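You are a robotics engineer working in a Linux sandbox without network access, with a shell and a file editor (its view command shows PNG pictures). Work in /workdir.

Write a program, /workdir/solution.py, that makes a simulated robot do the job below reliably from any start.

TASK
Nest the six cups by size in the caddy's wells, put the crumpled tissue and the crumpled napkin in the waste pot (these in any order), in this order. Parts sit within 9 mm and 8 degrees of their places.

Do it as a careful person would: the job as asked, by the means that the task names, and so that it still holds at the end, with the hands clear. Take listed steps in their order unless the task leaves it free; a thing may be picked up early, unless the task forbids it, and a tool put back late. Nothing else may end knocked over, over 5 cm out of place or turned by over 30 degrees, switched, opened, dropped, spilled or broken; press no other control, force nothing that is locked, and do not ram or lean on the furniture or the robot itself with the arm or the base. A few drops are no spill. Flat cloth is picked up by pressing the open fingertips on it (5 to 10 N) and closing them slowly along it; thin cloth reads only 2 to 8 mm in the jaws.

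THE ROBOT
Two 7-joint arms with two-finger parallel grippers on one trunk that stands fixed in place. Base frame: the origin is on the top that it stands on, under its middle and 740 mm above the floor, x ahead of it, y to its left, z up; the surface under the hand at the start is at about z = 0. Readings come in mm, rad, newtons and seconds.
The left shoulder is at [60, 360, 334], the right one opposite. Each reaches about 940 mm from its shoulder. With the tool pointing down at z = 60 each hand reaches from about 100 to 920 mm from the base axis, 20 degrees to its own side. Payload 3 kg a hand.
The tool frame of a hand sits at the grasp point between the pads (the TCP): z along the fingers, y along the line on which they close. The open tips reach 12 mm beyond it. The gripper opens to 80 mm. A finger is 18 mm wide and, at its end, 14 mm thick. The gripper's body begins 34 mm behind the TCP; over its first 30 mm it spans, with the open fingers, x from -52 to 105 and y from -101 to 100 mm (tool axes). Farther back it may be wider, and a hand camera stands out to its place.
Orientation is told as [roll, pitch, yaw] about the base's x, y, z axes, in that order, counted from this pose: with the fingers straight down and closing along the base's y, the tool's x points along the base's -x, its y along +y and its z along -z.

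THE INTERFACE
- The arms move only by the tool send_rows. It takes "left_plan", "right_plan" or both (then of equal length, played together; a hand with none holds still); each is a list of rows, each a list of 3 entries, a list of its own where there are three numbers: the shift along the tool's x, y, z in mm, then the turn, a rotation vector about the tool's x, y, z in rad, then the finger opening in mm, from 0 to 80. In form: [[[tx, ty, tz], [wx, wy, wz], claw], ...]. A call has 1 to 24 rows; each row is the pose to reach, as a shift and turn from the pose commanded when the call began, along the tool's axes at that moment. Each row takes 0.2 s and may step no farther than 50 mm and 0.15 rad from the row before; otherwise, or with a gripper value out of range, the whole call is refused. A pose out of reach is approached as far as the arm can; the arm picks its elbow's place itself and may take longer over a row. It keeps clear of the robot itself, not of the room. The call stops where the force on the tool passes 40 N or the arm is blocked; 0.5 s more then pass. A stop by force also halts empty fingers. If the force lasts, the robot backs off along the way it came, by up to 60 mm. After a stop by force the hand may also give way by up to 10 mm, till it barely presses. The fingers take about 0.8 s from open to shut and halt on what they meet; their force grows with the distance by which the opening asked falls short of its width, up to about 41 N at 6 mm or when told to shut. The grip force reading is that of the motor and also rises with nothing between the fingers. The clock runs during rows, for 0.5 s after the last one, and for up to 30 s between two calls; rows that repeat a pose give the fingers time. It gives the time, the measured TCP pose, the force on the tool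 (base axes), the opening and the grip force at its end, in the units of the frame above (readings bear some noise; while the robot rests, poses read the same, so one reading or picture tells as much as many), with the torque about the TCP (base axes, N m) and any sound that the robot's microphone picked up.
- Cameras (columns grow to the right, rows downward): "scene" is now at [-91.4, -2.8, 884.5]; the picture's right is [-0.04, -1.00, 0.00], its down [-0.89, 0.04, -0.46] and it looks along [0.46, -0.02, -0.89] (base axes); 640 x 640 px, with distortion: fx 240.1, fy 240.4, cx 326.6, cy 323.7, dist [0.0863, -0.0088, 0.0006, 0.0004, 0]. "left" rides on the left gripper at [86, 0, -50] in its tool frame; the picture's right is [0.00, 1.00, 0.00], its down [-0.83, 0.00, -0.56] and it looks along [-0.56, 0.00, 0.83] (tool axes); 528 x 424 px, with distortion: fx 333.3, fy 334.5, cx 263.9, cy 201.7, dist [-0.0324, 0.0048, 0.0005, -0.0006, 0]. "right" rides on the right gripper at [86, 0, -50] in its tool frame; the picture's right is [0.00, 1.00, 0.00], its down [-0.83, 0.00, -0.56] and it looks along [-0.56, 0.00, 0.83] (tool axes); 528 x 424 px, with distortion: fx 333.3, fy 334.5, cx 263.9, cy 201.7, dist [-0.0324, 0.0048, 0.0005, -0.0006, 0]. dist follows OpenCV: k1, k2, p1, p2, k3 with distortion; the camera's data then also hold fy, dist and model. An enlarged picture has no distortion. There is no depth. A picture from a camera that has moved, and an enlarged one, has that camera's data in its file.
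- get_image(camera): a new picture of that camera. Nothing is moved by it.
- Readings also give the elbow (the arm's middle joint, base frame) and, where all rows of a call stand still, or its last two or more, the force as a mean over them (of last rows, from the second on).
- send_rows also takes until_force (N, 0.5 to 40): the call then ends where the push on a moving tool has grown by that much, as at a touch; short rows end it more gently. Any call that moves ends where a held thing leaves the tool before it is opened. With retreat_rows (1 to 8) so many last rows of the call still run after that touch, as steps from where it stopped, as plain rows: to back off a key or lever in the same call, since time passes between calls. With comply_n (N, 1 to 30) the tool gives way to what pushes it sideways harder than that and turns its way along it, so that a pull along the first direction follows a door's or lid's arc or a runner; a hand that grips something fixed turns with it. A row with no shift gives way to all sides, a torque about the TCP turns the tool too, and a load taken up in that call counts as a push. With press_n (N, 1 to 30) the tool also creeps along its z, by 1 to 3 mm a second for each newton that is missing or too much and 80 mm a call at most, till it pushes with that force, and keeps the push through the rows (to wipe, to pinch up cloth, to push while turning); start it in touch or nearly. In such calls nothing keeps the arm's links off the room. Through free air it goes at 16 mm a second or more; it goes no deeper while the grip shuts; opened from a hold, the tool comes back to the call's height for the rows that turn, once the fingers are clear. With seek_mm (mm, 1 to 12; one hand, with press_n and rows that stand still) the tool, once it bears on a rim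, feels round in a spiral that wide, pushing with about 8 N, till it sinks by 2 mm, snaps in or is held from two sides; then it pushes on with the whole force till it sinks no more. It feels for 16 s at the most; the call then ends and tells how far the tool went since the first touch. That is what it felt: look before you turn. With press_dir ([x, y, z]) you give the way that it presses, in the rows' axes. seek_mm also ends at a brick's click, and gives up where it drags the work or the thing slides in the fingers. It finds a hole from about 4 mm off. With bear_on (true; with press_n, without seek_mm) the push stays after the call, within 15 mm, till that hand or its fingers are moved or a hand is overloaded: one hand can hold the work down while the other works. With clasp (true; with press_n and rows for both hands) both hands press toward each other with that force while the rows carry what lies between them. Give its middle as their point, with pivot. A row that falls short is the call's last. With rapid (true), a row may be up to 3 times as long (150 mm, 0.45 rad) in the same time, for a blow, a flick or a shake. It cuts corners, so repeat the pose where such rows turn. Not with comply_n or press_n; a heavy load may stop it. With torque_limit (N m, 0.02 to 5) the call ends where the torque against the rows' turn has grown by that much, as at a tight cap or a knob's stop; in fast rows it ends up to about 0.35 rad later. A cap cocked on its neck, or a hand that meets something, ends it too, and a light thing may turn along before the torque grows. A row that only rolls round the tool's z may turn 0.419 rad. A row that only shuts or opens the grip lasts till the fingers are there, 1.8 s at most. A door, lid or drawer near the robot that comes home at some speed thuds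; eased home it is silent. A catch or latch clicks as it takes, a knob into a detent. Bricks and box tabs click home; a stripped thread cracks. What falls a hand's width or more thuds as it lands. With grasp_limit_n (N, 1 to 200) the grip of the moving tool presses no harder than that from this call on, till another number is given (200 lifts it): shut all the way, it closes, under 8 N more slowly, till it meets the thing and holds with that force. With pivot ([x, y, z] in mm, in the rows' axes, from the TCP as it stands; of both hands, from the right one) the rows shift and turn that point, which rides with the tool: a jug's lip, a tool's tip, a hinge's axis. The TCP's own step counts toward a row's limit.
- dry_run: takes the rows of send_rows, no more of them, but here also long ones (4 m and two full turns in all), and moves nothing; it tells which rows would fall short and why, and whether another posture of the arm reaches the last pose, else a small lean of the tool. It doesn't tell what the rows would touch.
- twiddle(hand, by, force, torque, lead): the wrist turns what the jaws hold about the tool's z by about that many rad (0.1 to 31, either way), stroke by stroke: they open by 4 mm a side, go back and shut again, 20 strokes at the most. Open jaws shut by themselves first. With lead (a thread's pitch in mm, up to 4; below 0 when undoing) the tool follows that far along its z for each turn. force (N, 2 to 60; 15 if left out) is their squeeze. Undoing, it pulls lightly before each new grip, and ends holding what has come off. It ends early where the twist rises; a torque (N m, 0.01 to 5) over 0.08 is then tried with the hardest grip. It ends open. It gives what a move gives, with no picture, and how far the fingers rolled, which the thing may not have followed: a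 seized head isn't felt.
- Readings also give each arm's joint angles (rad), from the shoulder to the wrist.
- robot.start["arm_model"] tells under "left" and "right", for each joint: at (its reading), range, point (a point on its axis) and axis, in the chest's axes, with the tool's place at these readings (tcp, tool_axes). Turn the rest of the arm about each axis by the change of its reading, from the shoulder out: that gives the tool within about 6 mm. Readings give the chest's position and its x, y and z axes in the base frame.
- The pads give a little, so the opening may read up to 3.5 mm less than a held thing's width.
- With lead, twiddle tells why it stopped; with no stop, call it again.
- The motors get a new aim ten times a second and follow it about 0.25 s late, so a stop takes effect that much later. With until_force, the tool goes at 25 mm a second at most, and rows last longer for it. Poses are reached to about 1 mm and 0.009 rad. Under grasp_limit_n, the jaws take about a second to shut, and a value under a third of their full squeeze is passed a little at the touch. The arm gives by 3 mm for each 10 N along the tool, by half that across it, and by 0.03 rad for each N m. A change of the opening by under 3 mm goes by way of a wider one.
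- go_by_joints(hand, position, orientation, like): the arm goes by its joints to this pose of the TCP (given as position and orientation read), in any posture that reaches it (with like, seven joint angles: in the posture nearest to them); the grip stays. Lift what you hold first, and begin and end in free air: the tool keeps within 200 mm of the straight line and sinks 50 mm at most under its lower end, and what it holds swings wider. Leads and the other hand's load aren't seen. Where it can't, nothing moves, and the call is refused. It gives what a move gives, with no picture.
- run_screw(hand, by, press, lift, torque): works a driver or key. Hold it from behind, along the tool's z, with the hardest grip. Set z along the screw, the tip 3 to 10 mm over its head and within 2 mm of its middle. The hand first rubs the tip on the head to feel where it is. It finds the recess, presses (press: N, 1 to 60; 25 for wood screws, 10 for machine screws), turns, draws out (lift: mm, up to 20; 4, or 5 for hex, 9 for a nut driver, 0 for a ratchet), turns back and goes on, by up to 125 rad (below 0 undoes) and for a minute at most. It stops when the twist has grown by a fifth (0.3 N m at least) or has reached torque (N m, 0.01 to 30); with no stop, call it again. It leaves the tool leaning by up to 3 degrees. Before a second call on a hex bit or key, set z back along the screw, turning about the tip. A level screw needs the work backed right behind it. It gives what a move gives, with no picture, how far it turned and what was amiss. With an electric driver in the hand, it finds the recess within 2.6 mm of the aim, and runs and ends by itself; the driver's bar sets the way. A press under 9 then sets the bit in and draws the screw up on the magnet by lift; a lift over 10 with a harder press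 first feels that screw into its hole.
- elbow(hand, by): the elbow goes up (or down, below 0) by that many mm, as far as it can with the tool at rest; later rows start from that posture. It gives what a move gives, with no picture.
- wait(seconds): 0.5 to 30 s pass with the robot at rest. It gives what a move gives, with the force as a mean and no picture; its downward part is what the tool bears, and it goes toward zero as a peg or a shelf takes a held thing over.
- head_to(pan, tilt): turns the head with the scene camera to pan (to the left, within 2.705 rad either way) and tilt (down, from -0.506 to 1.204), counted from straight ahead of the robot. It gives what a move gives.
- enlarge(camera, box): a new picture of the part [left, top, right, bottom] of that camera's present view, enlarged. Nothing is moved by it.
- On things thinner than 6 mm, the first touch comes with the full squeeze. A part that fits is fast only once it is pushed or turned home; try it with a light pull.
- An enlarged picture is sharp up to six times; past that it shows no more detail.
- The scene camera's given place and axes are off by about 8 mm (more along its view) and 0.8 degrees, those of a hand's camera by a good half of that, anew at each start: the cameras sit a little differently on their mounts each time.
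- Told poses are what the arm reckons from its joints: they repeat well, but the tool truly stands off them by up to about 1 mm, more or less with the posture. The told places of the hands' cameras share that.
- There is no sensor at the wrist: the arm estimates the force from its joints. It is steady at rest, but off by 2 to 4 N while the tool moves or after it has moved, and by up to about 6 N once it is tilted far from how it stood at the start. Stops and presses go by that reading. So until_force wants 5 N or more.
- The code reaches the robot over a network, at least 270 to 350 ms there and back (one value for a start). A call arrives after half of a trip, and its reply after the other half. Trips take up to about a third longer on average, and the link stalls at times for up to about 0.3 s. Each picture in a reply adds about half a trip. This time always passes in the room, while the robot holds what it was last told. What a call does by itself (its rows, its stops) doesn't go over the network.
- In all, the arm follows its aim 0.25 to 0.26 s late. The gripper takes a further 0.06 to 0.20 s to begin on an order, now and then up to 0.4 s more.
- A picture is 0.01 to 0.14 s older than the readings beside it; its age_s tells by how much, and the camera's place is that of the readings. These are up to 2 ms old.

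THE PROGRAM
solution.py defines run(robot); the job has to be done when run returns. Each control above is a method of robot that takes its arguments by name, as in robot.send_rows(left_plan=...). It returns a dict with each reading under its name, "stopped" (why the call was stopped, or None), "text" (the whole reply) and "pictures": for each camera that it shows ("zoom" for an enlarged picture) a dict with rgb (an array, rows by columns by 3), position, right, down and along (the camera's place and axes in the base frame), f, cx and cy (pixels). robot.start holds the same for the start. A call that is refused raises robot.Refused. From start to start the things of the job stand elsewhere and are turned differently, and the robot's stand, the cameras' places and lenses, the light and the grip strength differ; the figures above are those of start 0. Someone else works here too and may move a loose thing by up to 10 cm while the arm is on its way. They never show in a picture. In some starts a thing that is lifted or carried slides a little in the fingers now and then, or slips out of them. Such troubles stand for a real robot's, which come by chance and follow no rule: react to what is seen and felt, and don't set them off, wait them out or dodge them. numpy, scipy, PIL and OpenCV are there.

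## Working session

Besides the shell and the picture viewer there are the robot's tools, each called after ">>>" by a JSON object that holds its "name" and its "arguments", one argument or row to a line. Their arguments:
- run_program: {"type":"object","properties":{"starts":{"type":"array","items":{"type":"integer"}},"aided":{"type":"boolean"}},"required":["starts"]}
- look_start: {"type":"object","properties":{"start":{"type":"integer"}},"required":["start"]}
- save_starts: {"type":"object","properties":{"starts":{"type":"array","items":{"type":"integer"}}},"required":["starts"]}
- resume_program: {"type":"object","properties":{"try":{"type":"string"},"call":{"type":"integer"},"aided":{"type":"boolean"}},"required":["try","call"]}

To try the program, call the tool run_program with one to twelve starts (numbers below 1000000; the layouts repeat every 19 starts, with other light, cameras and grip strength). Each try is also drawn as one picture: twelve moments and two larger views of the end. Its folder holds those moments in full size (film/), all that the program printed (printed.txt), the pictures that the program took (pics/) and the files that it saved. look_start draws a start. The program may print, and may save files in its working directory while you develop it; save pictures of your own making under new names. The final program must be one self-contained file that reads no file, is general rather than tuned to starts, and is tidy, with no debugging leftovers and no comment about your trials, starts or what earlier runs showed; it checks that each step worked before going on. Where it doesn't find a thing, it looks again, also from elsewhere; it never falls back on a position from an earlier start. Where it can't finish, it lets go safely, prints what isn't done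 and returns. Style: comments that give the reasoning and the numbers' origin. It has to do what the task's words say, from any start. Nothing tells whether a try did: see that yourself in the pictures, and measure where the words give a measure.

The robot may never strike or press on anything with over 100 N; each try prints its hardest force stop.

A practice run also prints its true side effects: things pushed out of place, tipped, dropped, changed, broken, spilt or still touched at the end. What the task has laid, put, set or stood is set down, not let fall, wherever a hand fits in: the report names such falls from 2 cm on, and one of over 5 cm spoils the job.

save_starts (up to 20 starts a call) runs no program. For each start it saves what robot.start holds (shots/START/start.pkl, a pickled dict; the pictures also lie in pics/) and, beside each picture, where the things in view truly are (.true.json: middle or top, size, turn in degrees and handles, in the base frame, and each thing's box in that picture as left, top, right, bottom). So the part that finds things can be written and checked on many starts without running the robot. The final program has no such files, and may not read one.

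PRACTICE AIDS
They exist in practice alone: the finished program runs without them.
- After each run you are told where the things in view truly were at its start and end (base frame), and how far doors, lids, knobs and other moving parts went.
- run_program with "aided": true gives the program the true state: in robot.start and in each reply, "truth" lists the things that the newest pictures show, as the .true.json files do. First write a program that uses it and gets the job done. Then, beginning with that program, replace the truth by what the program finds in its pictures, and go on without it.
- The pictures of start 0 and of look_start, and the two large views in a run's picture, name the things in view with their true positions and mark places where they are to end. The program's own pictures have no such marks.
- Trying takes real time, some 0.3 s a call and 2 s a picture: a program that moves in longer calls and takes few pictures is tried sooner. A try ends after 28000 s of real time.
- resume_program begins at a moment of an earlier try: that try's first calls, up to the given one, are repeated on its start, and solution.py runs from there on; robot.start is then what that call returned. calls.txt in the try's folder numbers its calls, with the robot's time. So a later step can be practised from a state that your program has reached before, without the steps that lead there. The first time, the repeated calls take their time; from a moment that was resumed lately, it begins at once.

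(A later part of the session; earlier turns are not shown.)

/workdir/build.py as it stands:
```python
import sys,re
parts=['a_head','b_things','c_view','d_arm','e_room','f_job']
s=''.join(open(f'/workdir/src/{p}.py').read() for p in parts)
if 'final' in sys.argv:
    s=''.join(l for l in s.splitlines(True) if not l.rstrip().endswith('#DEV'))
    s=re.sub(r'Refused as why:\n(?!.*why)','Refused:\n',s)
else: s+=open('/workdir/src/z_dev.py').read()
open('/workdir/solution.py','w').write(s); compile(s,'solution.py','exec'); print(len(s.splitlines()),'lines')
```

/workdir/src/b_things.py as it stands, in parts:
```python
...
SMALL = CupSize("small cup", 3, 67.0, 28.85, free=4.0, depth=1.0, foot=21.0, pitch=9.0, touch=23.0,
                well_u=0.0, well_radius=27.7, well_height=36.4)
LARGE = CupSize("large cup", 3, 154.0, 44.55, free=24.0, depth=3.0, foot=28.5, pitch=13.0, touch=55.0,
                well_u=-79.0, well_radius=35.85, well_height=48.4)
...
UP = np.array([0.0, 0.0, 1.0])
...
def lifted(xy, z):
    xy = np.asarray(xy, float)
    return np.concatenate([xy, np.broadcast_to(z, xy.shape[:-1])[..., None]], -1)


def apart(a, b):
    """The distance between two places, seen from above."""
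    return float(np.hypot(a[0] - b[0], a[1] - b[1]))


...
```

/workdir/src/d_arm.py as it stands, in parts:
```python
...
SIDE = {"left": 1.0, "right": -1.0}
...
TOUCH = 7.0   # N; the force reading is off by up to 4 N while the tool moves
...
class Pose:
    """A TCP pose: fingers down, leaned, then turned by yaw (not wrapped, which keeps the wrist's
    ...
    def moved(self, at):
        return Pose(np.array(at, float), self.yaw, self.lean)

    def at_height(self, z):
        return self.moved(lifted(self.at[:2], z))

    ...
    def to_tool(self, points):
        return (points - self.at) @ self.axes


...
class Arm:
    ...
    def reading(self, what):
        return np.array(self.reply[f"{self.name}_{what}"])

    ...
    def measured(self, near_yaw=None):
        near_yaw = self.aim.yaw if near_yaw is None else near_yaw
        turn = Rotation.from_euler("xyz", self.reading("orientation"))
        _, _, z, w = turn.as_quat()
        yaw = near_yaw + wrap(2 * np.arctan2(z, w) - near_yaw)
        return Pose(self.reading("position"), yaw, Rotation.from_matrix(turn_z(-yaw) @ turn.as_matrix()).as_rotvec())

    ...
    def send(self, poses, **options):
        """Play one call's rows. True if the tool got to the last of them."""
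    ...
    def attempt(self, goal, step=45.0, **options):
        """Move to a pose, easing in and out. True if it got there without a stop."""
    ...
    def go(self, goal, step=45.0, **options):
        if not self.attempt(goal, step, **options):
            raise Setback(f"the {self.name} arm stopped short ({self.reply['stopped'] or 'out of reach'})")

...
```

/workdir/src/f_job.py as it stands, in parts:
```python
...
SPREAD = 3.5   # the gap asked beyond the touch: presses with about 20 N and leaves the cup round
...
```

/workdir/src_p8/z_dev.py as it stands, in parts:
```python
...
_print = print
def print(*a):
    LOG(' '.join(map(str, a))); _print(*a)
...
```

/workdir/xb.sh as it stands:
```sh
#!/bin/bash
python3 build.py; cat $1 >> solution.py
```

View /workdir/runs/054_start293/film.png

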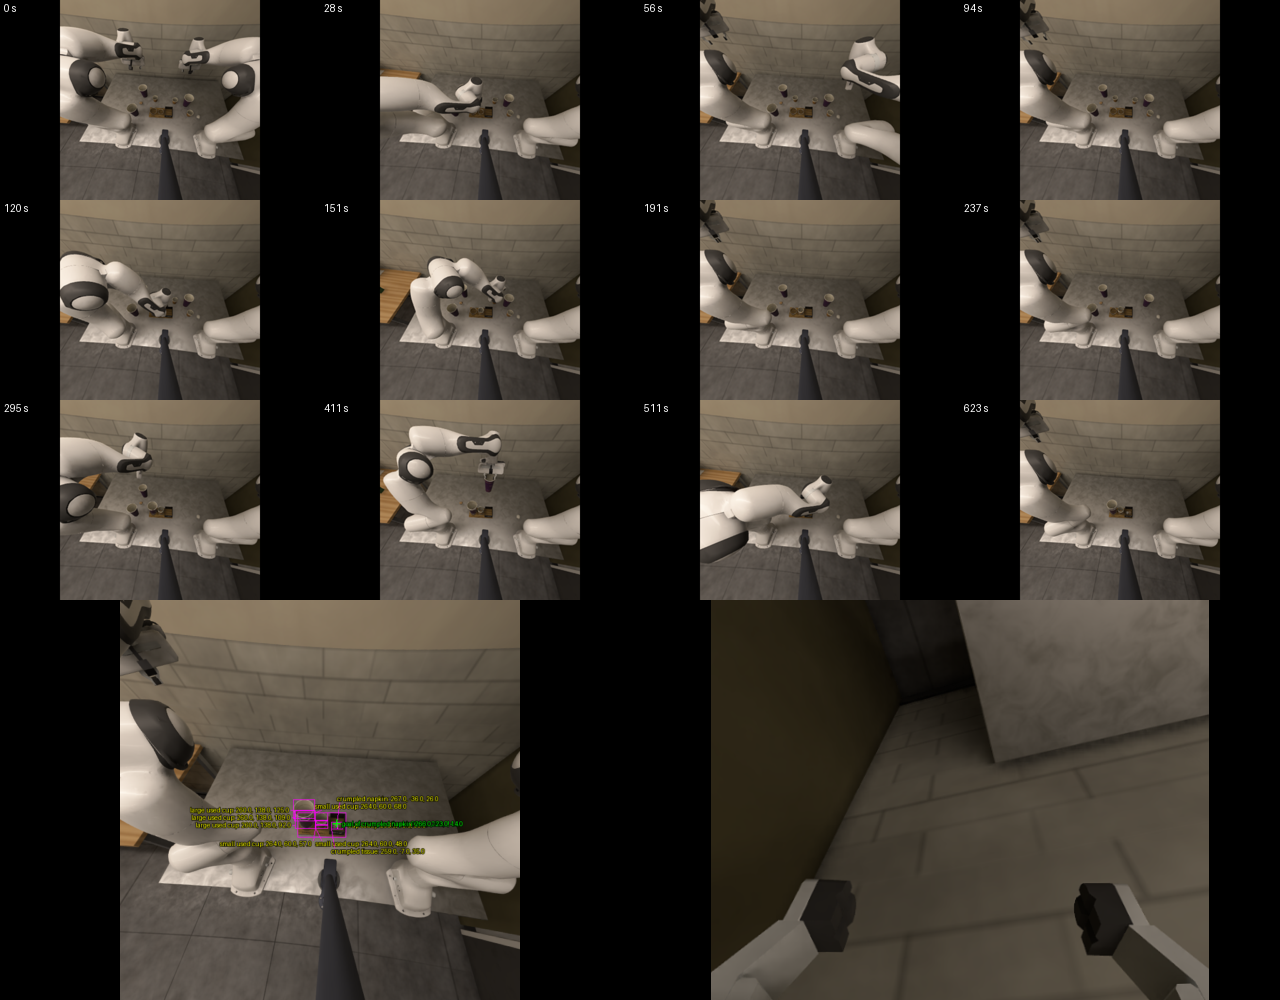

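```bash
cd /workdir && cat > t40.py <<'EOF'
import numpy as np
L=[(129,92,-174,106,-175,119),(138,92,-168,105,-178,121),(153,92,-171,104,165,122),(-60,92,66,105,-43,119),(52,92,-161,107,69,121),(155,92,171,106,-63,119),(-102,92,-179,107,109,121),(143,92,-91,105,18,118),(-15,92,-6,109,-58,124),(91,92,-148,109,-122,125),(-26,92,118,105,-142,123),(143,92,-94,106,-33,122)]
S=[(-115,48,147,60,56,69),(-116,48,145,59,54,69),(-111,48,153,59,43,69),(-102,48,31,60,139,69),(166,48,94,57,40,66),(-130,48,111,60,-11,70),(-98,48,136,57,-152,66),(-94,48,-148,57,-165,67),(-74,48,34,57,120,68),(79,48,151,57,-103,67)]
for name,D in (('L',L),('S',S)):
    d=np.array([(r[2]-r[0],r[3]-r[1]) for r in D]+[(r[4]-r[2],r[5]-r[3]) for r in D],float)
    c=[(round(np.corrcoef(np.cos(np.radians(d[:,0])*N),d[:,1])[0,1],2),N) for N in range(2,49)]
    print(name,sorted(c)[:3]); print(sorted((abs((a+9)%18-9),p) for a,p in d.astype(int).tolist()))
EOF
python3 t40.py; grep -n "def press" -A10 src_p6/d_arm.py | head -5; grep -l "wiggle\|twist" x*.py e*.py p*.py
```

```text
L [(np.float64(-0.88), 20), (np.float64(-0.49), 23), (np.float64(-0.34), 9)]
[(0, 12), (0, 13), (0, 13), (0, 13), (0, 13), (0, 13), (0, 14), (1, 13), (1, 13), (1, 14), (2, 14), (2, 15), (3, 14), (3, 14), (3, 15), (4, 14), (5, 15), (5, 17), (6, 18), (7, 16), (8, 16), (8, 16), (8, 18), (9, 17)]
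S [(np.float64(-0.92), 20), (np.float64(-0.5), 40), (np.float64(-0.44), 31)]
[(0, 9), (0, 9), (0, 9), (0, 9), (0, 9), (0, 9), (0, 9), (0, 9), (1, 9), (1, 10), (1, 10), (2, 10), (2, 10), (4, 10), (4, 11), (6, 11), (7, 12), (7, 12), (8, 12), (9, 11)]
213:    def press(self, force):
214-        """Push straight down for 2 s from where the tool touches. Then take the load off, or the arm,
215-        which gives by 0.3 mm a newton, would spring down once the fingers let go."""
216-        self.send([self.aim] * 10, press_n=force, press_dir=self.aim.to_tool(self.aim.at - UP).tolist())
217-        rest = self.measured()
p2.py
p5.py
```

View /workdir/start0/pics/000_scene.png

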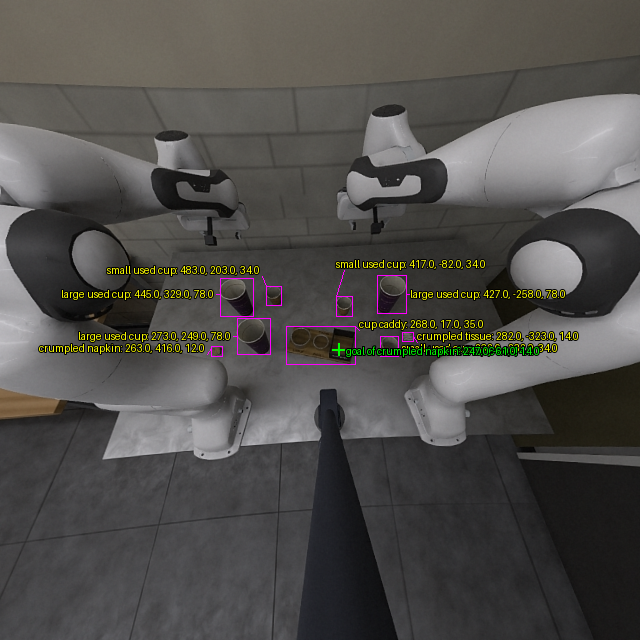

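```bash
cd /workdir && cat > x14.py <<'EOF'
def run(robot):
    arm = min((Arm(robot, n) for n in SIDE), key=lambda a: a.reading("position")[2])
    size = LARGE if arm.gap > 40 else SMALL
    arm.opening = size.touch + SPREAD
    arm.aim = arm.measured(0.0)
    def state():
        r = robot.get_image(camera=arm.name); p = arm.measured()
        c = sorted([o for o in r['truth'] if size.name[:5] in o['name'] and apart(o['centre'], p.at) < 30], key=lambda o: o['centre'][2])
        return c
    def tell(c): return ' '.join('%.0f@%.0f/%d' % (o['centre'][2], o['yaw'], o['tilt']) for o in c) + ' mis %d' % ((c[-1]['yaw'] - c[-2]['yaw'] + 9) % 18 - 9 if len(c) > 1 else 99)
    c = state(); _print(tell(c))
    k = len(c) - 1
    home = arm.aim.at_height(arm.aim.at[2] - (c[-1]['centre'][2] - c[0]['centre'][2] - k * size.pitch))
    def turned(p, a, z): return Pose(lifted(p.at[:2], home.at[2] + z), p.yaw + a, p.lean)
    def A(amp, top=8, per=2):
        p = arm.aim
        arm.go(turned(p, 0, top), step=20.0)
        n = 24 // per - 1
        rows = []
        for i in range(n):
            for j in range(per):
                rows.append(turned(p, amp * (-1) ** i * (1 if j == per - 1 or per == 2 and False else 0 if j == 0 else 1), top - (top + .5) * (i * per + j + 1) / (n * per)))
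        rows += [turned(p, 0, -.5)]
        return arm.send(rows, until_force=12.0)
    def B(amp, force):
        p = arm.aim
        arm.attempt(turned(p, 0, 6), step=20.0)
        q = arm.aim
        rows = [Pose(q.at, p.yaw + amp * a, p.lean) for a in [1, 1, 0, -1, -1, 0] * 3]
        return arm.send(rows, press_n=force, press_dir=q.to_tool(q.at - UP).tolist())
    def C():
        return arm.attempt(turned(arm.aim, 0, -1), step=20.0, until_force=TOUCH)
    for name, f in (('C', C), ('A.1', lambda: A(0.1)), ('A.05', lambda: A(0.05)), ('B.1/4', lambda: B(0.1, 4.0)), ('B.14/10', lambda: B(0.14, 10.0))):
        for mis in (9, 6, -7):
            arm.aim = arm.measured()
            arm.go(turned(arm.aim, 0, 22).moved(lifted(home.at[:2], home.at[2] + 22)), step=20.0)
            c = state(); before = tell(c)
            d = (mis - (c[-1]['yaw'] - c[-2]['yaw']) + 9) % 18 - 9
            arm.go(turned(arm.aim, np.radians(d), 22))
            t0 = arm.reply['time_s']
            ok = f()
            _print(name, mis, 'before', before, '| after', tell(state()), ok, 'z %.1f' % (arm.measured().at[2] - home.at[2]), arm.reading('force'), 't %.1f' % (arm.reply['time_s'] - t0))
EOF
./xb.sh x14.py; sed -n 183,187p runs/054_start293/calls.txt
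```

```text
1526 lines
183 345.2 s send_rows
184 345.5 s get_image
185 346.8 s send_rows
186 353.9 s send_rows
187 356.7 s send_rows
```

>>> {"name": "resume_program", "arguments": {
  "try": "054_start293",
  "call": 185,
  "aided": true
}}

```text
start 293: the program ran to its end; ended at 471 s after 88 calls; force stops 0; side effects: returned cup is still touched; picture: runs/057_start293/film.png
truly, at the start (base frame, mm): cup caddy middle [263.0, 58.0, 35.0], turned -88.0 degrees; small used cup middle [272.0, -240.0, 34.0], turned -179.0 degrees; small used cup middle [413.0, 139.0, 34.0], turned -71.0 degrees; small used cup middle [408.0, -85.0, 34.0], turned 35.0 degrees; large used cup middle [229.0, 326.0, 78.0], turned -122.0 degrees; large used cup middle [471.0, 273.0, 78.0], turned -89.0 degrees; large used cup middle [392.0, -212.0, 78.0], turned 92.0 degrees; crumpled tissue middle [258.0, -335.0, 14.0], turned 167.0 degrees; waste pot top [266.0, -23.0, 14.0], turned -88.0 degrees; crumpled napkin middle [360.0, 298.0, 12.0], turned 111.0 degrees
truly, at the end (base frame, mm): cup caddy middle [263.0, 59.0, 35.0], turned -88.0 degrees; small used cup middle [263.0, 60.0, 68.0], turned 120.0 degrees; small used cup middle [263.0, 60.0, 48.0], turned -74.0 degrees; small used cup middle [263.0, 60.0, 57.0], turned 34.0 degrees; large used cup middle [229.0, 326.0, 78.0], turned -122.0 degrees; large used cup middle [261.0, 138.0, 110.0], turned -173.0 degrees; large used cup middle [261.0, 138.0, 91.0], turned 70.0 degrees; crumpled tissue middle [258.0, -335.0, 14.0], turned 167.0 degrees; waste pot top [266.0, -22.0, 14.0], turned -88.0 degrees; crumpled napkin middle [360.0, 298.0, 12.0], turned 111.0 degrees
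92@91/0 257@-149/1 mis -6
C 9 before 92@91/0 128@-149/1 mis -6 | after 92@91/0 110@-151/0 mis -8 False z 4.9 [-0.8 -0.2  2.1] t 1.9
C 6 before 108@91/0 126@-151/0 mis -8 | after 92@87/1 110@-155/1 mis -8 False z 5.1 [-0.2 -0.1 -0.3] t 1.9
C -7 before 109@87/1 127@-156/0 mis -9 | after 92@89/1 110@-154/1 mis -9 False z 5.2 [-1.1 -0.9  0.9] t 1.9
A.1 9 before 108@89/1 126@-154/1 mis -9 | after 92@88/1 110@-154/1 mis -8 False z 5.3 [-0.1  0.   0.1] t 6.1
A.1 6 before 108@88/1 127@-154/1 mis -8 | after 92@81/1 110@-162/1 mis -9 False z 5.2 [0.1 0.3 0. ] t 6.2
A.1 -7 before 109@81/1 127@-162/1 mis -9 | after 92@79/1 110@-164/1 mis -9 False z 5.3 [-0.6  1.4  1.8] t 6.1
A.05 9 before 108@79/1 126@-164/1 mis -9 | after 92@78/1 110@-164/1 mis -8 False z 5.1 [ 0.3 -0.5  1.2] t 6.3
A.05 6 before 108@79/1 126@-163/1 mis -8 | after 92@73/1 110@-169/1 mis -8 False z 5.0 [1.  0.  1.7] t 6.2
A.05 -7 before 108@72/1 126@-170/1 mis -8 | after 92@72/0 110@-170/0 mis -8 False z 5.0 [1.4 0.  1.7] t 6.4
B.1/4 9 before 108@73/1 126@-169/1 mis -8 | after 92@72/1 110@-171/1 mis -9 True z 5.2 [-0.8  0.7  3.4] t 5.6
B.1/4 6 before 107@72/1 126@-171/1 mis -9 | after 92@69/1 110@-174/1 mis -9 True z 5.1 [ 1.8 -0.1  1.9] t 5.4
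B.1/4 -7 before 107@69/1 125@-174/1 mis -9 | after 92@70/1 110@-172/1 mis -8 True z 4.8 [-0.1 -0.7  5.6] t 5.5
B.14/10 9 before 107@71/1 126@-172/1 mis -9 | after 92@71/1 110@-172/1 mis -9 True z 5.0 [ 3.5 -3.5  9.1] t 5.6
B.14/10 6 before 104@71/1 123@-172/1 mis -9 | after 92@67/1 110@-175/1 mis -8 True z 4.7 [ 1.2 -0.4 10.1] t 5.5
B.14/10 -7 before 104@68/1 122@-175/1 mis -9 | after 91@70/0 110@-173/0 mis -9 True z 4.4 [ 0.5 -1.8  9.5] t 5.5
```

```bash
cd /workdir && python3 - <<'EOF'
s=open('x14.py').read()
i=s.index("    def A(amp"); 
s=s[:i]+'''    def A(amp, top=7, bottom=0.5, strokes=11, pattern=(0, 1)):
        p = arm.aim
        arm.go(turned(p, 0, top), step=20.0)
        turns = [amp * (-1) ** i * a for i in range(strokes) for a in pattern] + [0]
        rows = [turned(p, a, z) for a, z in zip(turns, np.linspace(top, bottom, len(turns) + 1)[1:])]
        return all(arm.send(rows[i:i + 24], until_force=TOUCH) for i in range(0, len(rows), 24))
    for name, f in METHODS(A):
        for mis in (9, 7, -7, -8, 5, 8):
            arm.aim = arm.measured()
            arm.go(turned(arm.aim, 0, 22).moved(lifted(home.at[:2], home.at[2] + 22)), step=20.0)
            c = state(); before = tell(c)
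            if c[-1]['centre'][2] - c[-2]['centre'][2] < size.pitch + 15: _print('stuck', before); return
            d = (mis - (c[-1]['yaw'] - c[-2]['yaw']) + 9) % 18 - 9
            arm.go(turned(arm.aim, np.radians(d), 22))
            t0 = arm.reply['time_s']
            ok = f()
            _print(name, mis, '| after', tell(state()), ok, 'z %.1f' % (arm.measured().at[2] - home.at[2]), arm.reading('force'), 't %.1f' % (arm.reply['time_s'] - t0))
'''
open('x14.py','w').write(s)
EOF
./xb.sh x14.py; echo "METHODS = lambda A: [('A.1', lambda: A(0.1)), ('A.06', lambda: A(0.06))]" >> solution.py
```

```text
1526 lines
```

>>> {"name": "resume_program", "arguments": {
  "try": "054_start293",
  "call": 185,
  "aided": true
}}

```text
start 293: the program ran to its end; ended at 359 s after 9 calls; force stops 0; side effects: returned cup is still touched; returned cup does not stay where it was left; picture: runs/058_start293/film.png
truly, at the start (base frame, mm): cup caddy middle [263.0, 58.0, 35.0], turned -88.0 degrees; small used cup middle [272.0, -240.0, 34.0], turned -179.0 degrees; small used cup middle [413.0, 139.0, 34.0], turned -71.0 degrees; small used cup middle [408.0, -85.0, 34.0], turned 35.0 degrees; large used cup middle [229.0, 326.0, 78.0], turned -122.0 degrees; large used cup middle [471.0, 273.0, 78.0], turned -89.0 degrees; large used cup middle [392.0, -212.0, 78.0], turned 92.0 degrees; crumpled tissue middle [258.0, -335.0, 14.0], turned 167.0 degrees; waste pot top [266.0, -23.0, 14.0], turned -88.0 degrees; crumpled napkin middle [360.0, 298.0, 12.0], turned 111.0 degrees
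truly, at the end (base frame, mm): cup caddy middle [263.0, 58.0, 35.0], turned -88.0 degrees; small used cup middle [263.0, 60.0, 68.0], turned 120.0 degrees; small used cup middle [263.0, 60.0, 48.0], turned -74.0 degrees; small used cup middle [263.0, 60.0, 57.0], turned 34.0 degrees; large used cup middle [229.0, 326.0, 78.0], turned -122.0 degrees; large used cup middle [260.0, 139.0, 127.0], turned -149.0 degrees; large used cup middle [260.0, 138.0, 109.0], turned 97.0 degrees; crumpled tissue middle [258.0, -335.0, 14.0], turned 167.0 degrees; waste pot top [266.0, -23.0, 14.0], turned -88.0 degrees; crumpled napkin middle [360.0, 298.0, 12.0], turned 111.0 degrees
92@91/0 257@-149/1 mis -6
A.1 9 | after 92@97/0 109@-149/0 mis 6 False z 4.3 [ 0.3 -0.3 -0.1] t 5.9
stuck 109@97/0 127@-149/0 mis 6
```

```bash
cd /workdir && for r in 036_start202 046_start221 053_start240 053_start259 053_start278 054_start297 054_start316 054_start335; do echo "== $r"; grep "plan .*small cup at \[ 18\|plan .*paper wad at \[ 2\|short right.*None\|short left.*None\|etback\|wad gap" runs/$r/log.txt | cut -c1-175; done
```

```text
== 036_start202
 212.8 #134 plan right small cup at [ 182. -237.] cost 7.5 pick yaw 0.79 lean 0.55 room 34 place yaw 1.31 lean [0.   0.55] z 66 room 31 refusals 0 spot [520.  40.]
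 559.0 #324 wad gap 33.2
 595.0 #347 plan right paper wad at [ 231. -326.] cost 17.0 pick yaw -0.26 lean 0.60 room 26 place yaw 0.66 lean [0.  0.3] z 57 room 10 refusals 1 spot None
 602.6 #351 plan right paper wad at [ 232. -329.] cost 14.5 pick yaw -0.26 lean 0.60 room 26 place yaw 0.66 lean [0.  0.3] z 57 room 10 refusals 1 spot None
 614.1 #357 wad gap 40.8
 620.0 #359 carry setback: the right arm stopped short (stopped in row 11 (right hand): the held thing left the tool; the commanded pose is now the measured one)
 620.0 #361 plan right paper wad at [ 234. -328.] cost 10.5 pick yaw 0.50 lean 0.35 room 103 place yaw -0.26 lean [0.  0.6] z 21 room 26 refusals 1 spot [ 234. -328.]
 624.1 #362 Setback: the right arm stopped short (stopped in row 11 (right hand): the held thing left the tool; the commanded pose is now the measured one).
 687.5 #395 plan right paper wad at [ 290. -408.] cost 8.7 pick yaw -0.52 lean 0.45 room 37 place yaw 0.66 lean [0.  0.3] z 57 room 10 refusals 0 spot None
 691.5 #397 Setback: the paper wad is no longer where it was.
 834.4 #472 Setback: no further paper wad is to be seen.
1001.1 #557 Setback: no further paper wad is to be seen.
1172.8 #642 Setback: no further paper wad is to be seen.
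1342.7 #727 Setback: no further paper wad is to be seen.
1428.1 #770 plan right paper wad at [ 291. -408.] cost 8.1 pick yaw -1.05 lean 0.45 room 37 place yaw 0.66 lean [0.  0.3] z 57 room 10 refusals 0 spot None
1432.0 #772 Setback: the paper wad is no longer where it was.
== 046_start221
 204.6 #127 plan right small cup at [ 181. -237.] cost 8.5 pick yaw 0.26 lean 0.55 room 22 place yaw 0.26 lean [0.   0.55] z 66 room 75 refusals 0 spot [480.   0.]
 407.1 #228 short right goal [198.9 -88.4 189.1] now [200.  -87.4 178.8]: None
 557.6 #321 wad gap 33.3
 594.0 #343 plan right paper wad at [ 229. -328.] cost 15.6 pick yaw 0.26 lean 0.60 room 22 place yaw 0.74 lean [0.  0.3] z 57 room 10 refusals 0 spot None
 601.2 #347 plan right paper wad at [ 231. -331.] cost 13.5 pick yaw 0.26 lean 0.60 room 22 place yaw 0.74 lean [0.  0.3] z 57 room 10 refusals 1 spot None
 613.3 #353 wad gap 31.7
 619.8 #355 carry setback: the right arm stopped short (stopped in row 12 (right hand): the held thing left the tool; the commanded pose is now the measured one)
 619.8 #357 plan right paper wad at [ 232. -329.] cost 9.9 pick yaw 0.74 lean 0.31 room 128 place yaw 0.26 lean [0.  0.6] z 17 room 22 refusals 1 spot [ 232. -329.]
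 623.8 #358 Setback: the right arm stopped short (stopped in row 12 (right hand): the held thing left the tool; the commanded pose is now the measured one).
 760.8 #430 Setback: no further paper wad is to be seen.
 768.8 #434 short left goal [269.9 -60.8 251. ] now [264.1 -60.4 252.9]: None
 768.8 #434 Setback: the left arm stopped short (out of reach).
 925.0 #516 Setback: no further paper wad is to be seen.
1075.8 #596 Setback: no further paper wad is to be seen.
1227.5 #676 Setback: no further paper wad is to be seen.
1379.9 #756 Setback: no further paper wad is to be seen.
== 053_start240
 200.4 #128 plan right small cup at [ 182. -237.] cost 8.2 pick yaw 0.26 lean 0.55 room 22 place yaw 0.26 lean [0.   0.55] z 66 room 75 refusals 0 spot [480.   0.]
 217.4 #133 Setback: the small cup is no longer where it was.
 593.7 #357 wad gap 33.2 alike 0.88 
 629.8 #379 plan right paper wad at [ 231. -327.] cost 15.0 pick yaw 0.26 lean 0.60 room 23 place yaw 0.74 lean [0.  0.3] z 57 room 10 refusals 0 spot None
 637.9 #383 plan right paper wad at [ 232. -330.] cost 14.0 pick yaw 0.26 lean 0.60 room 23 place yaw 0.74 lean [0.  0.3] z 57 room 10 refusals 1 spot None
 650.0 #391 wad gap 32.8 alike 0.22 
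 660.1 #399 wad gap 33.0 alike 0.92 
 667.0 #403 plan right paper wad at [ 225. -333.] cost 6.1 pick yaw 0.74 lean 0.30 room 129 place yaw 0.74 lean [0.  0.3] z 57 room 10 refusals 0 spot None
== 053_start259
 129.1 #64 carry setback: the small cup doesn't go into its place
 141.7 #71 Setback: the small cup doesn't go into its place.
 277.3 #168 plan right small cup at [ 182. -237.] cost 8.4 pick yaw 0.26 lean 0.55 room 22 place yaw 0.26 lean [0.   0.55] z 66 room 75 refusals 0 spot [480.   0.]
 576.5 #323 wad gap 33.0 alike 0.91 
 613.6 #345 plan right paper wad at [ 230. -328.] cost 15.5 pick yaw 0.26 lean 0.60 room 23 place yaw 0.74 lean [0.  0.3] z 57 room 10 refusals 0 spot None
 620.9 #348 plan right paper wad at [ 232. -330.] cost 13.4 pick yaw 0.26 lean 0.60 room 23 place yaw 0.74 lean [0.  0.3] z 57 room 10 refusals 0 spot None
 633.4 #356 wad gap 32.8 alike 0.25 
 644.4 #364 wad gap 32.8 alike 0.90 
 651.5 #368 plan right paper wad at [ 232. -330.] cost 5.8 pick yaw 0.74 lean 0.30 room 130 place yaw 0.73 lean [0.  0.3] z 57 room 10 refusals 0 spot None
 660.2 #374 carry setback: the wad has caught on the pot's edge
 662.6 #377 plan right paper wad at [ 232. -330.] cost 10.3 pick yaw 0.73 lean 0.30 room 128 place yaw 0.26 lean [0.  0.6] z 17 room 23 refusals 1 spot [ 232.5 -329.5]
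 674.5 #382 Setback: the wad has caught on the pot's edge.
 690.6 #484 Setback: no arm has a clear way to a paper wad.
 731.8 #656 Setback: no arm has a clear way to a paper wad.
 797.0 #756 Setback: no arm has a clear way to a paper wad.
 836.9 #766 plan right paper wad at [ 212. -335.] cost 24.2 pick yaw 0.26 lean 0.60 room 23 place yaw 3.14 lean [0. 0.] z 14 room 43 refusals 5 spot [480.   0.]
 841.5 #769 plan right paper wad at [ 213. -336.] cost 11.3 pick yaw -0.00 lean 0.60 room 23 place yaw 3.14 lean [0. 0.] z 14 room 43 refusals 0 spot [480.   0.]
 849.9 #774 short right goal [ 212.5 -336.    17.5] now [ 213. -335.   49.]: None
 850.9 #775 Setback: the fingers don't get down beside the wad.
 859.5 #781 plan right paper wad at [ 212. -335.] cost 19.0 pick yaw -0.00 lean 0.60 room 23 place yaw 0.74 lean [0.  0.3] z 57 room 10 refusals 0 spot None
 866.2 #784 plan right paper wad at [ 212. -335.] cost 17.1 pick yaw 0.00 lean 0.60 room 23 place yaw 0.74 lean [0.  0.3] z 57 room 10 refusals 0 spot None
 873.6 #789 short right goal [ 212.  -337.    17.5] now [ 212.5 -334.5   55.5]: None
 874.6 #790 Setback: the fingers don't get down beside the wad.
 890.4 #801 plan right paper wad at [ 212. -334.] cost 26.7 pick yaw 0.26 lean 0.60 room 23 place yaw 0.74 lean [0.  0.3] z 57 room 10 refusals 4 spot None
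 894.7 #804 plan right paper wad at [ 212. -336.] cost 16.9 pick yaw 0.00 lean 0.60 room 23 place yaw 0.74 lean [0.  0.3] z 57 room 10 refusals 0 spot None
 902.7 #809 short right goal [ 212.  -336.    17.5] now [ 212.4 -334.7   55.1]: None
 903.7 #810 Setback: the fingers don't get down beside the wad.
== 053_start278
 207.1 #127 plan right small cup at [ 181. -237.] cost 8.5 pick yaw 0.26 lean 0.55 room 22 place yaw 0.26 lean [0.   0.55] z 66 room 75 refusals 0 spot [480.   0.]
 549.6 #317 wad gap 33.2 alike 0.89 
 585.9 #339 plan right paper wad at [ 230. -328.] cost 15.5 pick yaw 0.26 lean 0.60 room 23 place yaw 0.74 lean [0.  0.3] z 57 room 10 refusals 0 spot None
 593.4 #343 plan right paper wad at [ 232. -331.] cost 13.9 pick yaw 0.26 lean 0.60 room 23 place yaw 0.74 lean [0.  0.3] z 57 room 10 refusals 1 spot None
 605.6 #351 wad gap 32.6 alike 0.31 
 616.0 #359 wad gap 32.8 alike 0.89 
 623.5 #363 plan right paper wad at [ 233. -334.] cost 5.8 pick yaw 0.74 lean 0.30 room 129 place yaw 0.73 lean [0.  0.3] z 57 room 10 refusals 0 spot None
== 054_start297
 208.8 #129 plan right small cup at [ 182. -237.] cost 11.4 pick yaw 1.31 lean 0.55 room 46 place yaw 1.05 lean [0.   0.55] z 66 room 36 refusals 2 spot [480.   0.]
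 244.8 #140 short right goal [ 182.3 -235.8  250. ] now [ 182.  -235.8  156.8]: None
 244.8 #140 move setback: the right arm stopped short (out of reach)
 246.4 #141 short right goal [ 182.  -235.8  250. ] now [ 182.1 -236.   175.4]: None
 246.4 #142 plan right small cup at [ 182. -237.] cost 5.8 pick yaw 1.31 lean 0.55 room 75 place yaw 1.05 lean [0.   0.55] z 66 room 36 refusals 0 spot [480.   0.]
 258.1 #147 Setback: the right arm stopped short (out of reach).
 471.1 #275 move setback: the large cup is no longer where it was
 472.8 #276 Setback: the large cup is no longer where it was.
 567.4 #323 wad gap 33.5 alike 0.90 
 605.2 #345 plan right paper wad at [ 230. -328.] cost 14.8 pick yaw 0.26 lean 0.60 room 23 place yaw 0.74 lean [0.  0.3] z 57 room 10 refusals 0 spot None
 612.8 #349 plan right paper wad at [ 234. -330.] cost 13.2 pick yaw 0.26 lean 0.60 room 23 place yaw 0.74 lean [0.  0.3] z 57 room 10 refusals 1 spot None
 625.8 #357 wad gap 32.4 alike 0.21 
 636.7 #365 wad gap 33.5 alike 0.97 
 643.7 #369 plan right paper wad at [ 240. -329.] cost 5.8 pick yaw 0.74 lean 0.30 room 128 place yaw 0.73 lean [0.  0.3] z 57 room 10 refusals 0 spot None
== 054_start316
 204.8 #129 plan right small cup at [ 182. -237.] cost 11.2 pick yaw 1.31 lean 0.55 room 45 place yaw 1.05 lean [0.   0.55] z 66 room 35 refusals 2 spot [480.   0.]
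 228.7 #136 short right goal [ 181.4 -237.1   66. ] now [ 181.5 -236.7   81.3]: None
 228.7 #136 move setback: the fingers don't get down into the small cup
 229.8 #137 Setback: the fingers don't get down into the small cup.
 231.4 #138 short right goal [ 181.5 -236.7  250. ] now [ 181.1 -237.2  153. ]: None
 232.5 #139 short right goal [ 531.4 -649.   473.6] now [ 180.8 -237.1  153.9]: None
 243.5 #171 plan right small cup at [ 182. -237.] cost 15.0 pick yaw 1.31 lean 0.55 room 46 place yaw 1.05 lean [0.   0.55] z 66 room 35 refusals 3 spot [480.   0.]
 591.8 #360 wad gap 33.1 alike 0.91 
 628.6 #382 plan right paper wad at [ 230. -326.] cost 14.6 pick yaw 0.26 lean 0.60 room 23 place yaw 0.75 lean [0.  0.3] z 57 room 10 refusals 0 spot None
 636.3 #385 plan right paper wad at [ 232. -328.] cost 12.5 pick yaw 0.26 lean 0.60 room 23 place yaw 0.75 lean [0.  0.3] z 57 room 10 refusals 0 spot None
 648.5 #393 wad gap 32.6 alike 0.26 
 659.2 #401 wad gap 32.8 alike 0.95 
 666.2 #405 plan right paper wad at [ 230. -330.] cost 5.8 pick yaw 0.75 lean 0.30 room 128 place yaw 0.74 lean [0.  0.3] z 57 room 10 refusals 0 spot None
== 054_start335
 196.4 #130 plan right small cup at [ 182. -237.] cost 11.3 pick yaw 1.31 lean 0.55 room 46 place yaw 1.05 lean [0.   0.55] z 66 room 35 refusals 2 spot [480.   0.]
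 218.1 #137 short right goal [ 180.8 -237.5   66. ] now [ 180.8 -237.    88.1]: None
 218.1 #137 move setback: the fingers don't get down into the small cup
 219.1 #138 Setback: the fingers don't get down into the small cup.
 220.7 #139 short right goal [ 180.8 -237.   250. ] now [ 180.3 -237.   151.2]: None
 221.7 #140 short right goal [ 531.4 -649.   473.8] now [ 180.2 -237.   151.2]: None
 232.9 #172 plan right small cup at [ 182. -237.] cost 15.1 pick yaw 1.31 lean 0.55 room 46 place yaw 1.05 lean [0.   0.55] z 66 room 35 refusals 3 spot [480.   0.]
 574.0 #368 wad gap 33.3 alike 0.86 
 610.4 #390 plan right paper wad at [ 230. -328.] cost 14.8 pick yaw 0.26 lean 0.60 room 23 place yaw 0.75 lean [0.  0.3] z 57 room 10 refusals 0 spot None
 617.8 #394 plan right paper wad at [ 232. -330.] cost 13.6 pick yaw 0.26 lean 0.60 room 23 place yaw 0.75 lean [0.  0.3] z 57 room 10 refusals 1 spot None
 630.3 #402 wad gap 32.5 alike 0.25 
 640.9 #410 wad gap 32.6 alike 0.94 
 647.5 #414 plan right paper wad at [ 229. -332.] cost 5.8 pick yaw 0.75 lean 0.30 room 128 place yaw 0.73 lean [0.  0.3] z 57 room 10 refusals 0 spot None
```

```bash
cd /workdir && grep -v "score\|contrast" runs/054_start298/log.txt | grep -B32 "move setback: there" | cut -c1-190 | head -14; cat > t41.py <<'EOF'
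import re,glob,collections,numpy as np
D=collections.defaultdict(list)
for run in sorted(glob.glob('runs/05[34]_*')+glob.glob('runs/046_*')+glob.glob('runs/036_*')):
    lean=None; first=False
    for l in open(run+'/log.txt'):
        m=re.search(r'plan (\w+) (\w+) cup at .* pick yaw \S+ lean (\S+)',l)
        if m: size,lean=m[2],round(float(m[3]),2)+0.0
        m=re.search(r'spread gap (\S+) bias (\S+)',l)
        if m: rec=[float(m[1]),m[2],[],None]; D[size,lean].append(rec)
        m=re.search(r'hold slid (\S+) gap (\S+)',l)
        if m and m[1]!='None': rec[2].append(float(m[1])); rec[3]=float(m[2])
for k in sorted(D):
    R=D[k]; g=np.array([r[0] for r in R]); s=np.array([r[2][0] for r in R if r[2]] or [0]); b=np.array([float(r[1]) for r in R if r[1]!='None'] or [0])
    print(k,len(R),'gap',np.percentile(g,[0,25,50,100]).round(1),'later',np.percentile([r[3] for r in R if r[3]] or [0],[0,50,100]).round(1),'first slid',np.percentile(s,[0,25,50,100]).round(1),'bias',np.percentile(b,[0,50,100]))
EOF
python3 t41.py
```

```text
 402.8 #204 hold slid 0.5 gap 53.6
 402.8 #204 mouth (([257.8, 149.1]), ([ 0.2, -0.2]), (0.25), (0.57))
 411.6 #206 short right goal [257.6 149.3 190.6] now [257.9 150.1 197. ]: stopped in row 10 (right hand): the force on the tool changed by as much as was asked; the commanded pose now lies o
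 411.6 #206 seated short 6.4 force [ 1.9 -2.7  2.9]
 414.5 #207 under load z 196.2 force [-0.2 -2.9 30.3]
 415.5 #208 pressed z 196.4 to 5.8 force [2.7 0.  9.5]
 419.1 #211 stack off [-1.1 -1.3] rim over [32. 19.  6.]
 430.2 #217 survey caddy [269.  72.] -82 err None p[388 410] p[ 300 -294]
 430.2 #218 plan left paper wad at [388. 410.] cost 8.8 pick yaw 0.79 lean 0.15 room 44 place yaw -1.44 lean [0.  0.2] z 53 room 12 refusals 0 spot None
 436.8 #220 seen paper wad [388. 411.] err None
 436.8 #221 plan left paper wad at [388. 411.] cost 7.9 pick yaw 0.79 lean 0.15 room 44 place yaw -1.44 lean [0.  0.2] z 53 room 12 refusals 0 spot None
 442.0 #224 seen paper wad [390.  411.5] err None
 449.2 #229 wad gap 34.4 alike 0.90 
 458.3 #233 plan left paper wad at [390. 412.] cost 6.7 pick yaw -1.44 lean 0.20 room 125 place yaw -1.43 lean [0.  0.2] z 53 room 12 refusals 0 spot None
('large', -0.18) 4 gap [53.3 53.5 53.8 54. ] later [53.6 53.9 54.3] first slid [-0.5 -0.1  0.   0.5] bias [-1.5 -0.5  0. ]
('large', 0.0) 62 gap [53.1 53.8 54.  54.8] later [53.1 54.1 54.8] first slid [-1.  -0.4  0.   1. ] bias [-2.5 -1.   1. ]
('large', 0.15) 46 gap [51.  53.4 53.8 54.4] later [52.9 54.  54.6] first slid [-1.5 -0.4  0.   1. ] bias [-3.5 -0.5  2. ]
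('large', 0.3) 37 gap [50.8 51.6 53.1 54.2] later [53.  54.  54.4] first slid [-4.5 -1.5 -0.5  1. ] bias [-3.5  1.5  5. ]
('large', 0.55) 13 gap [49.2 50.2 50.7 52.7] later [0. 0. 0.] first slid [0. 0. 0. 0.] bias [0. 0. 0.]
('small', -0.18) 6 gap [21.6 22.2 22.3 22.9] later [21.6 22.3 23.2] first slid [0.  0.  0.  0.5] bias [-0.5   0.25  2.  ]
('small', 0.0) 103 gap [21.1 22.4 22.6 23.2] later [21.1 22.7 23.5] first slid [-1.5  0.   0.   1. ] bias [-1.5  0.   2. ]
('small', 0.15) 28 gap [21.4 22.4 22.5 23.1] later [21.4 22.6 23.1] first slid [-1.5 -0.5  0.   1. ] bias [-2.   -0.25  2.5 ]
('small', 0.3) 8 gap [21.7 22.1 22.4 22.5] later [21.9 22.4 22.7] first slid [-0.5  0.   0.5  1.5] bias [-2.  -0.5  1.5]
('small', 0.55) 16 gap [19.2 19.9 21.3 22.6] later [0. 0. 0.] first slid [0. 0. 0. 0.] bias [0. 0. 0.]
('small', 0.65) 3 gap [18.9 19.5 20.2 20.2] later [0. 0. 0.] first slid [0. 0. 0. 0.] bias [0. 0. 0.]
```

```bash
cd /workdir && grep -v "score\|contrast" runs/054_start298/log.txt | grep -B32 "move setback: there" | sed -n 15,34p | cut -c1-190;  grep -v "score\|contrast" runs/054_start298/log.txt | sed -n '/#237/,/#250/p' | cut -c1-190
```

```text
 463.5 #237 pot edge 20 points, [1.67 1.95]
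 468.2 #239 pot gap 34.4 z 52.9 short -0.2
 475.4 #244 pot change [3750, 2868, 2136, 1104]
 486.1 #249 survey caddy [269.  72.] -82 err None p[ 300 -294]
 491.6 #251 plan left paper wad at [ 300. -294.] cost 8.5 pick yaw -1.05 lean 0.00 room 48 place yaw -1.44 lean [0.  0.3] z 57 room 10 refusals 0 spot None
 499.3 #254 seen paper wad [ 302.5 -293.5] err None
 499.3 #255 dry left of 6: left hand would fall short: row 4, 5, 6 (row 4: the arm would meet the other arm; short by 139.0 mm and 0.157 rad; another posture of the arm reaches the last pose
 499.3 #256 dry left of 6: left hand would fall short: row 4, 5, 6 (row 4: the arm would meet the other arm; short by 138.0 mm and 0.192 rad; another posture of the arm reaches the last pose
 499.3 #257 dry left of 6: left hand would fall short: row 4, 5, 6 (row 4: the arm would meet the other arm; short by 141.0 mm and 0.175 rad; another posture of the arm reaches the last pose
 499.3 #258 dry left of 6: left hand would fall short: row 4, 5 (row 4: the arm would meet the other arm; short by 133.0 mm and 0.157 rad; another posture of the arm reaches the last pose)
 499.3 #259 dry left of 6: left hand would fall short: row 4, 5, 6 (row 4: the arm would meet the other arm; short by 138.0 mm and 0.192 rad; another posture of the arm reaches the last pose
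 499.3 #260 dry left of 6: left hand would fall short: row 4, 5, 6 (row 4: the arm would meet the other arm; short by 139.0 mm and 0.157 rad; another posture of the arm reaches the last pose
 499.3 #261 dry left of 6: left hand would fall short: row 4 (row 4: the arm would meet the other arm; short by 130.0 mm and 0.192 rad; another posture of the arm reaches the last pose)
 499.3 #262 dry left of 6: left hand would fall short: row 4, 5, 6 (row 4: the arm would meet the other arm; short by 139.0 mm and 0.192 rad; another posture of the arm reaches the last pose
 499.3 #263 dry left of 6: left hand would fall short: row 4, 5 (row 4: the arm would meet the other arm; short by 133.0 mm and 0.157 rad; another posture of the arm reaches the last pose)
 499.3 #264 dry left of 6: left hand would fall short: row 4, 5, 6 (row 4: the arm would meet the other arm; short by 141.0 mm and 0.175 rad; another posture of the arm reaches the last pose
 499.3 #265 dry left of 6: left hand would fall short: row 4, 5, 6 (row 4: the arm would meet the other arm; short by 138.0 mm and 0.192 rad; another posture of the arm reaches the last pose
 499.3 #266 dry left of 6: left hand would fall short: row 4, 5, 6 (row 4: the arm would meet the other arm; short by 139.0 mm and 0.157 rad; another posture of the arm reaches the last pose
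 499.3 #266 move setback: there is no room round the paper wad
 463.5 #237 pot edge 20 points, [1.67 1.95]
 468.2 #239 pot gap 34.4 z 52.9 short -0.2
 475.4 #244 pot change [3750, 2868, 2136, 1104]
 486.1 #249 survey caddy [269.  72.] -82 err None p[ 300 -294]
 491.6 #251 plan left paper wad at [ 300. -294.] cost 8.5 pick yaw -1.05 lean 0.00 room 48 place yaw -1.44 lean [0.  0.3] z 57 room 10 refusals 0 spot None
 499.3 #254 seen paper wad [ 302.5 -293.5] err None
 499.3 #255 dry left of 6: left hand would fall short: row 4, 5, 6 (row 4: the arm would meet the other arm; short by 139.0 mm and 0.157 rad; another posture of the arm reaches the last pose
 499.3 #256 dry left of 6: left hand would fall short: row 4, 5, 6 (row 4: the arm would meet the other arm; short by 138.0 mm and 0.192 rad; another posture of the arm reaches the last pose
 499.3 #257 dry left of 6: left hand would fall short: row 4, 5, 6 (row 4: the arm would meet the other arm; short by 141.0 mm and 0.175 rad; another posture of the arm reaches the last pose
 499.3 #258 dry left of 6: left hand would fall short: row 4, 5 (row 4: the arm would meet the other arm; short by 133.0 mm and 0.157 rad; another posture of the arm reaches the last pose)
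 499.3 #259 dry left of 6: left hand would fall short: row 4, 5, 6 (row 4: the arm would meet the other arm; short by 138.0 mm and 0.192 rad; another posture of the arm reaches the last pose
 499.3 #260 dry left of 6: left hand would fall short: row 4, 5, 6 (row 4: the arm would meet the other arm; short by 139.0 mm and 0.157 rad; another posture of the arm reaches the last pose
 499.3 #261 dry left of 6: left hand would fall short: row 4 (row 4: the arm would meet the other arm; short by 130.0 mm and 0.192 rad; another posture of the arm reaches the last pose)
 499.3 #262 dry left of 6: left hand would fall short: row 4, 5, 6 (row 4: the arm would meet the other arm; short by 139.0 mm and 0.192 rad; another posture of the arm reaches the last pose
 499.3 #263 dry left of 6: left hand would fall short: row 4, 5 (row 4: the arm would meet the other arm; short by 133.0 mm and 0.157 rad; another posture of the arm reaches the last pose)
 499.3 #264 dry left of 6: left hand would fall short: row 4, 5, 6 (row 4: the arm would meet the other arm; short by 141.0 mm and 0.175 rad; another posture of the arm reaches the last pose
 499.3 #265 dry left of 6: left hand would fall short: row 4, 5, 6 (row 4: the arm would meet the other arm; short by 138.0 mm and 0.192 rad; another posture of the arm reaches the last pose
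 499.3 #266 dry left of 6: left hand would fall short: row 4, 5, 6 (row 4: the arm would meet the other arm; short by 139.0 mm and 0.157 rad; another posture of the arm reaches the last pose
 499.3 #266 move setback: there is no room round the paper wad
 505.7 #267 Setback: there is no room round the paper wad.
 516.7 #273 survey caddy [269.  72.] -82 err None p[ 299 -294]
 522.7 #275 plan left paper wad at [ 299. -294.] cost 9.9 pick yaw -3.93 lean 0.00 room 48 place yaw -1.44 lean [0.  0.3] z 57 room 10 refusals 0 spot None
 532.7 #278 seen paper wad [ 303.5 -296.5] err None
 532.7 #279 plan left paper wad at [ 304. -296.] cost 7.6 pick yaw -3.93 lean 0.00 room 48 place yaw -1.44 lean [0.  0.3] z 57 room 10 refusals 0 spot None
 538.7 #282 wad core 1.00
 538.7 #282 seen paper wad [ 303.5 -296.5] err None
 545.8 #287 wad gap 34.0 alike 0.92 
 559.6 #293 plan left paper wad at [ 304. -296.] cost 5.7 pick yaw -1.44 lean 0.30 room 128 place yaw -1.43 lean [0.  0.3] z 57 room 10 refusals 0 spot None
 563.9 #297 pot edge 12 points, [1.77 1.95]
 568.5 #299 pot gap 34.0 z 57.1 short 0.2
 575.6 #304 pot change [3144, 2395, 1768, 1140]
 592.5 #312 stack off [-1.2 -1. ] rim over [20. 11.  2.]
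 592.5 #312 recount small cup 3
 595.1 #315 stack off [-1.1 -1.4] rim over [30.1 17.1  4.1]
 595.1 #315 recount large cup 3
 602.6 #317 The job is done.
```

```bash
cd /workdir && cat > t42.py <<'EOF'
import re,glob,collections,numpy as np
D=collections.defaultdict(list)
for run in sorted(glob.glob('runs/0[234]*')):
    try: L=open(run+'/log.txt').read().splitlines()
    except: continue
    k=0; lean=None
    for l in L:
        m=re.search(r'plan (\w+) (\w+) cup at .* pick yaw (\S+) lean (\S+) .*place yaw (\S+)',l)
        if m: size,lean,yaws=m[2],round(float(m[4]),2)+0.0,(float(m[3]),float(m[5]))
        m=re.search(r'spread gap (\S+)',l)
        if m: k=0; gap=float(m[1])
        m=re.search(r'true: mid err \[(.*)\] tilt (\S+)',l)
        if m and lean is not None:
            e=np.array(m[1].split(),float); y=yaws[min(k,1)]; k+=1
            D[size,lean].append((-(e[0]*np.cos(y)+e[1]*np.sin(y)),-(-e[0]*np.sin(y)+e[1]*np.cos(y)),float(m[2]),gap,run[5:8]))
for k in sorted(D):
    a=np.array([r[:4] for r in D[k]]); print(k,len(a),'cup ahead of tcp',a[:,0].mean().round(1),a[:,0].std().round(1),'side',a[:,1].mean().round(1),a[:,1].std().round(1),'tilt',np.percentile(a[:,2],[50,90,100]),sorted({r[4] for r in D[k]}))
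EOF
python3 t42.py
```

```text
('large', -0.25) 1 cup ahead of tcp -1.7 0.0 side 0.6 0.0 tilt [6. 6. 6.] ['029']
('large', -0.18) 3 cup ahead of tcp -0.3 0.1 side 0.2 0.2 tilt [0. 0. 0.] ['035']
('large', 0.0) 74 cup ahead of tcp -0.5 0.7 side -0.0 0.6 tilt [0. 1. 1.] ['021', '029', '031', '035']
('large', 0.06) 1 cup ahead of tcp -0.5 0.0 side -0.3 0.0 tilt [0. 0. 0.] ['029']
('large', 0.07) 1 cup ahead of tcp 0.1 0.0 side 0.3 0.0 tilt [0. 0. 0.] ['029']
('large', 0.15) 27 cup ahead of tcp -1.4 2.4 side -0.6 1.8 tilt [0. 1. 1.] ['021', '029', '031', '035']
('large', 0.19) 1 cup ahead of tcp -3.7 0.0 side -0.5 0.0 tilt [2. 2. 2.] ['029']
('large', 0.3) 17 cup ahead of tcp -0.9 2.2 side 0.1 0.3 tilt [1. 2. 3.] ['021', '029', '031', '035']
('large', 0.43) 1 cup ahead of tcp -1.6 0.0 side -0.1 0.0 tilt [1. 1. 1.] ['035']
('large', 0.55) 3 cup ahead of tcp -3.7 0.5 side 0.5 0.4 tilt [4.  4.8 5. ] ['029', '035']
('small', -0.18) 1 cup ahead of tcp -1.4 0.0 side -0.3 0.0 tilt [1. 1. 1.] ['031']
('small', 0.0) 123 cup ahead of tcp -0.7 1.3 side -0.0 0.4 tilt [1. 1. 2.] ['021', '029', '031', '035']
('small', 0.15) 23 cup ahead of tcp -0.6 0.9 side -0.2 0.5 tilt [1. 2. 2.] ['031', '035']
('small', 0.43) 4 cup ahead of tcp 0.2 0.3 side -0.5 0.3 tilt [1.  1.7 2. ] ['029']
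('small', 0.55) 12 cup ahead of tcp -0.2 1.0 side -0.2 0.4 tilt [3.5 4.9 5. ] ['029', '031', '035']
```

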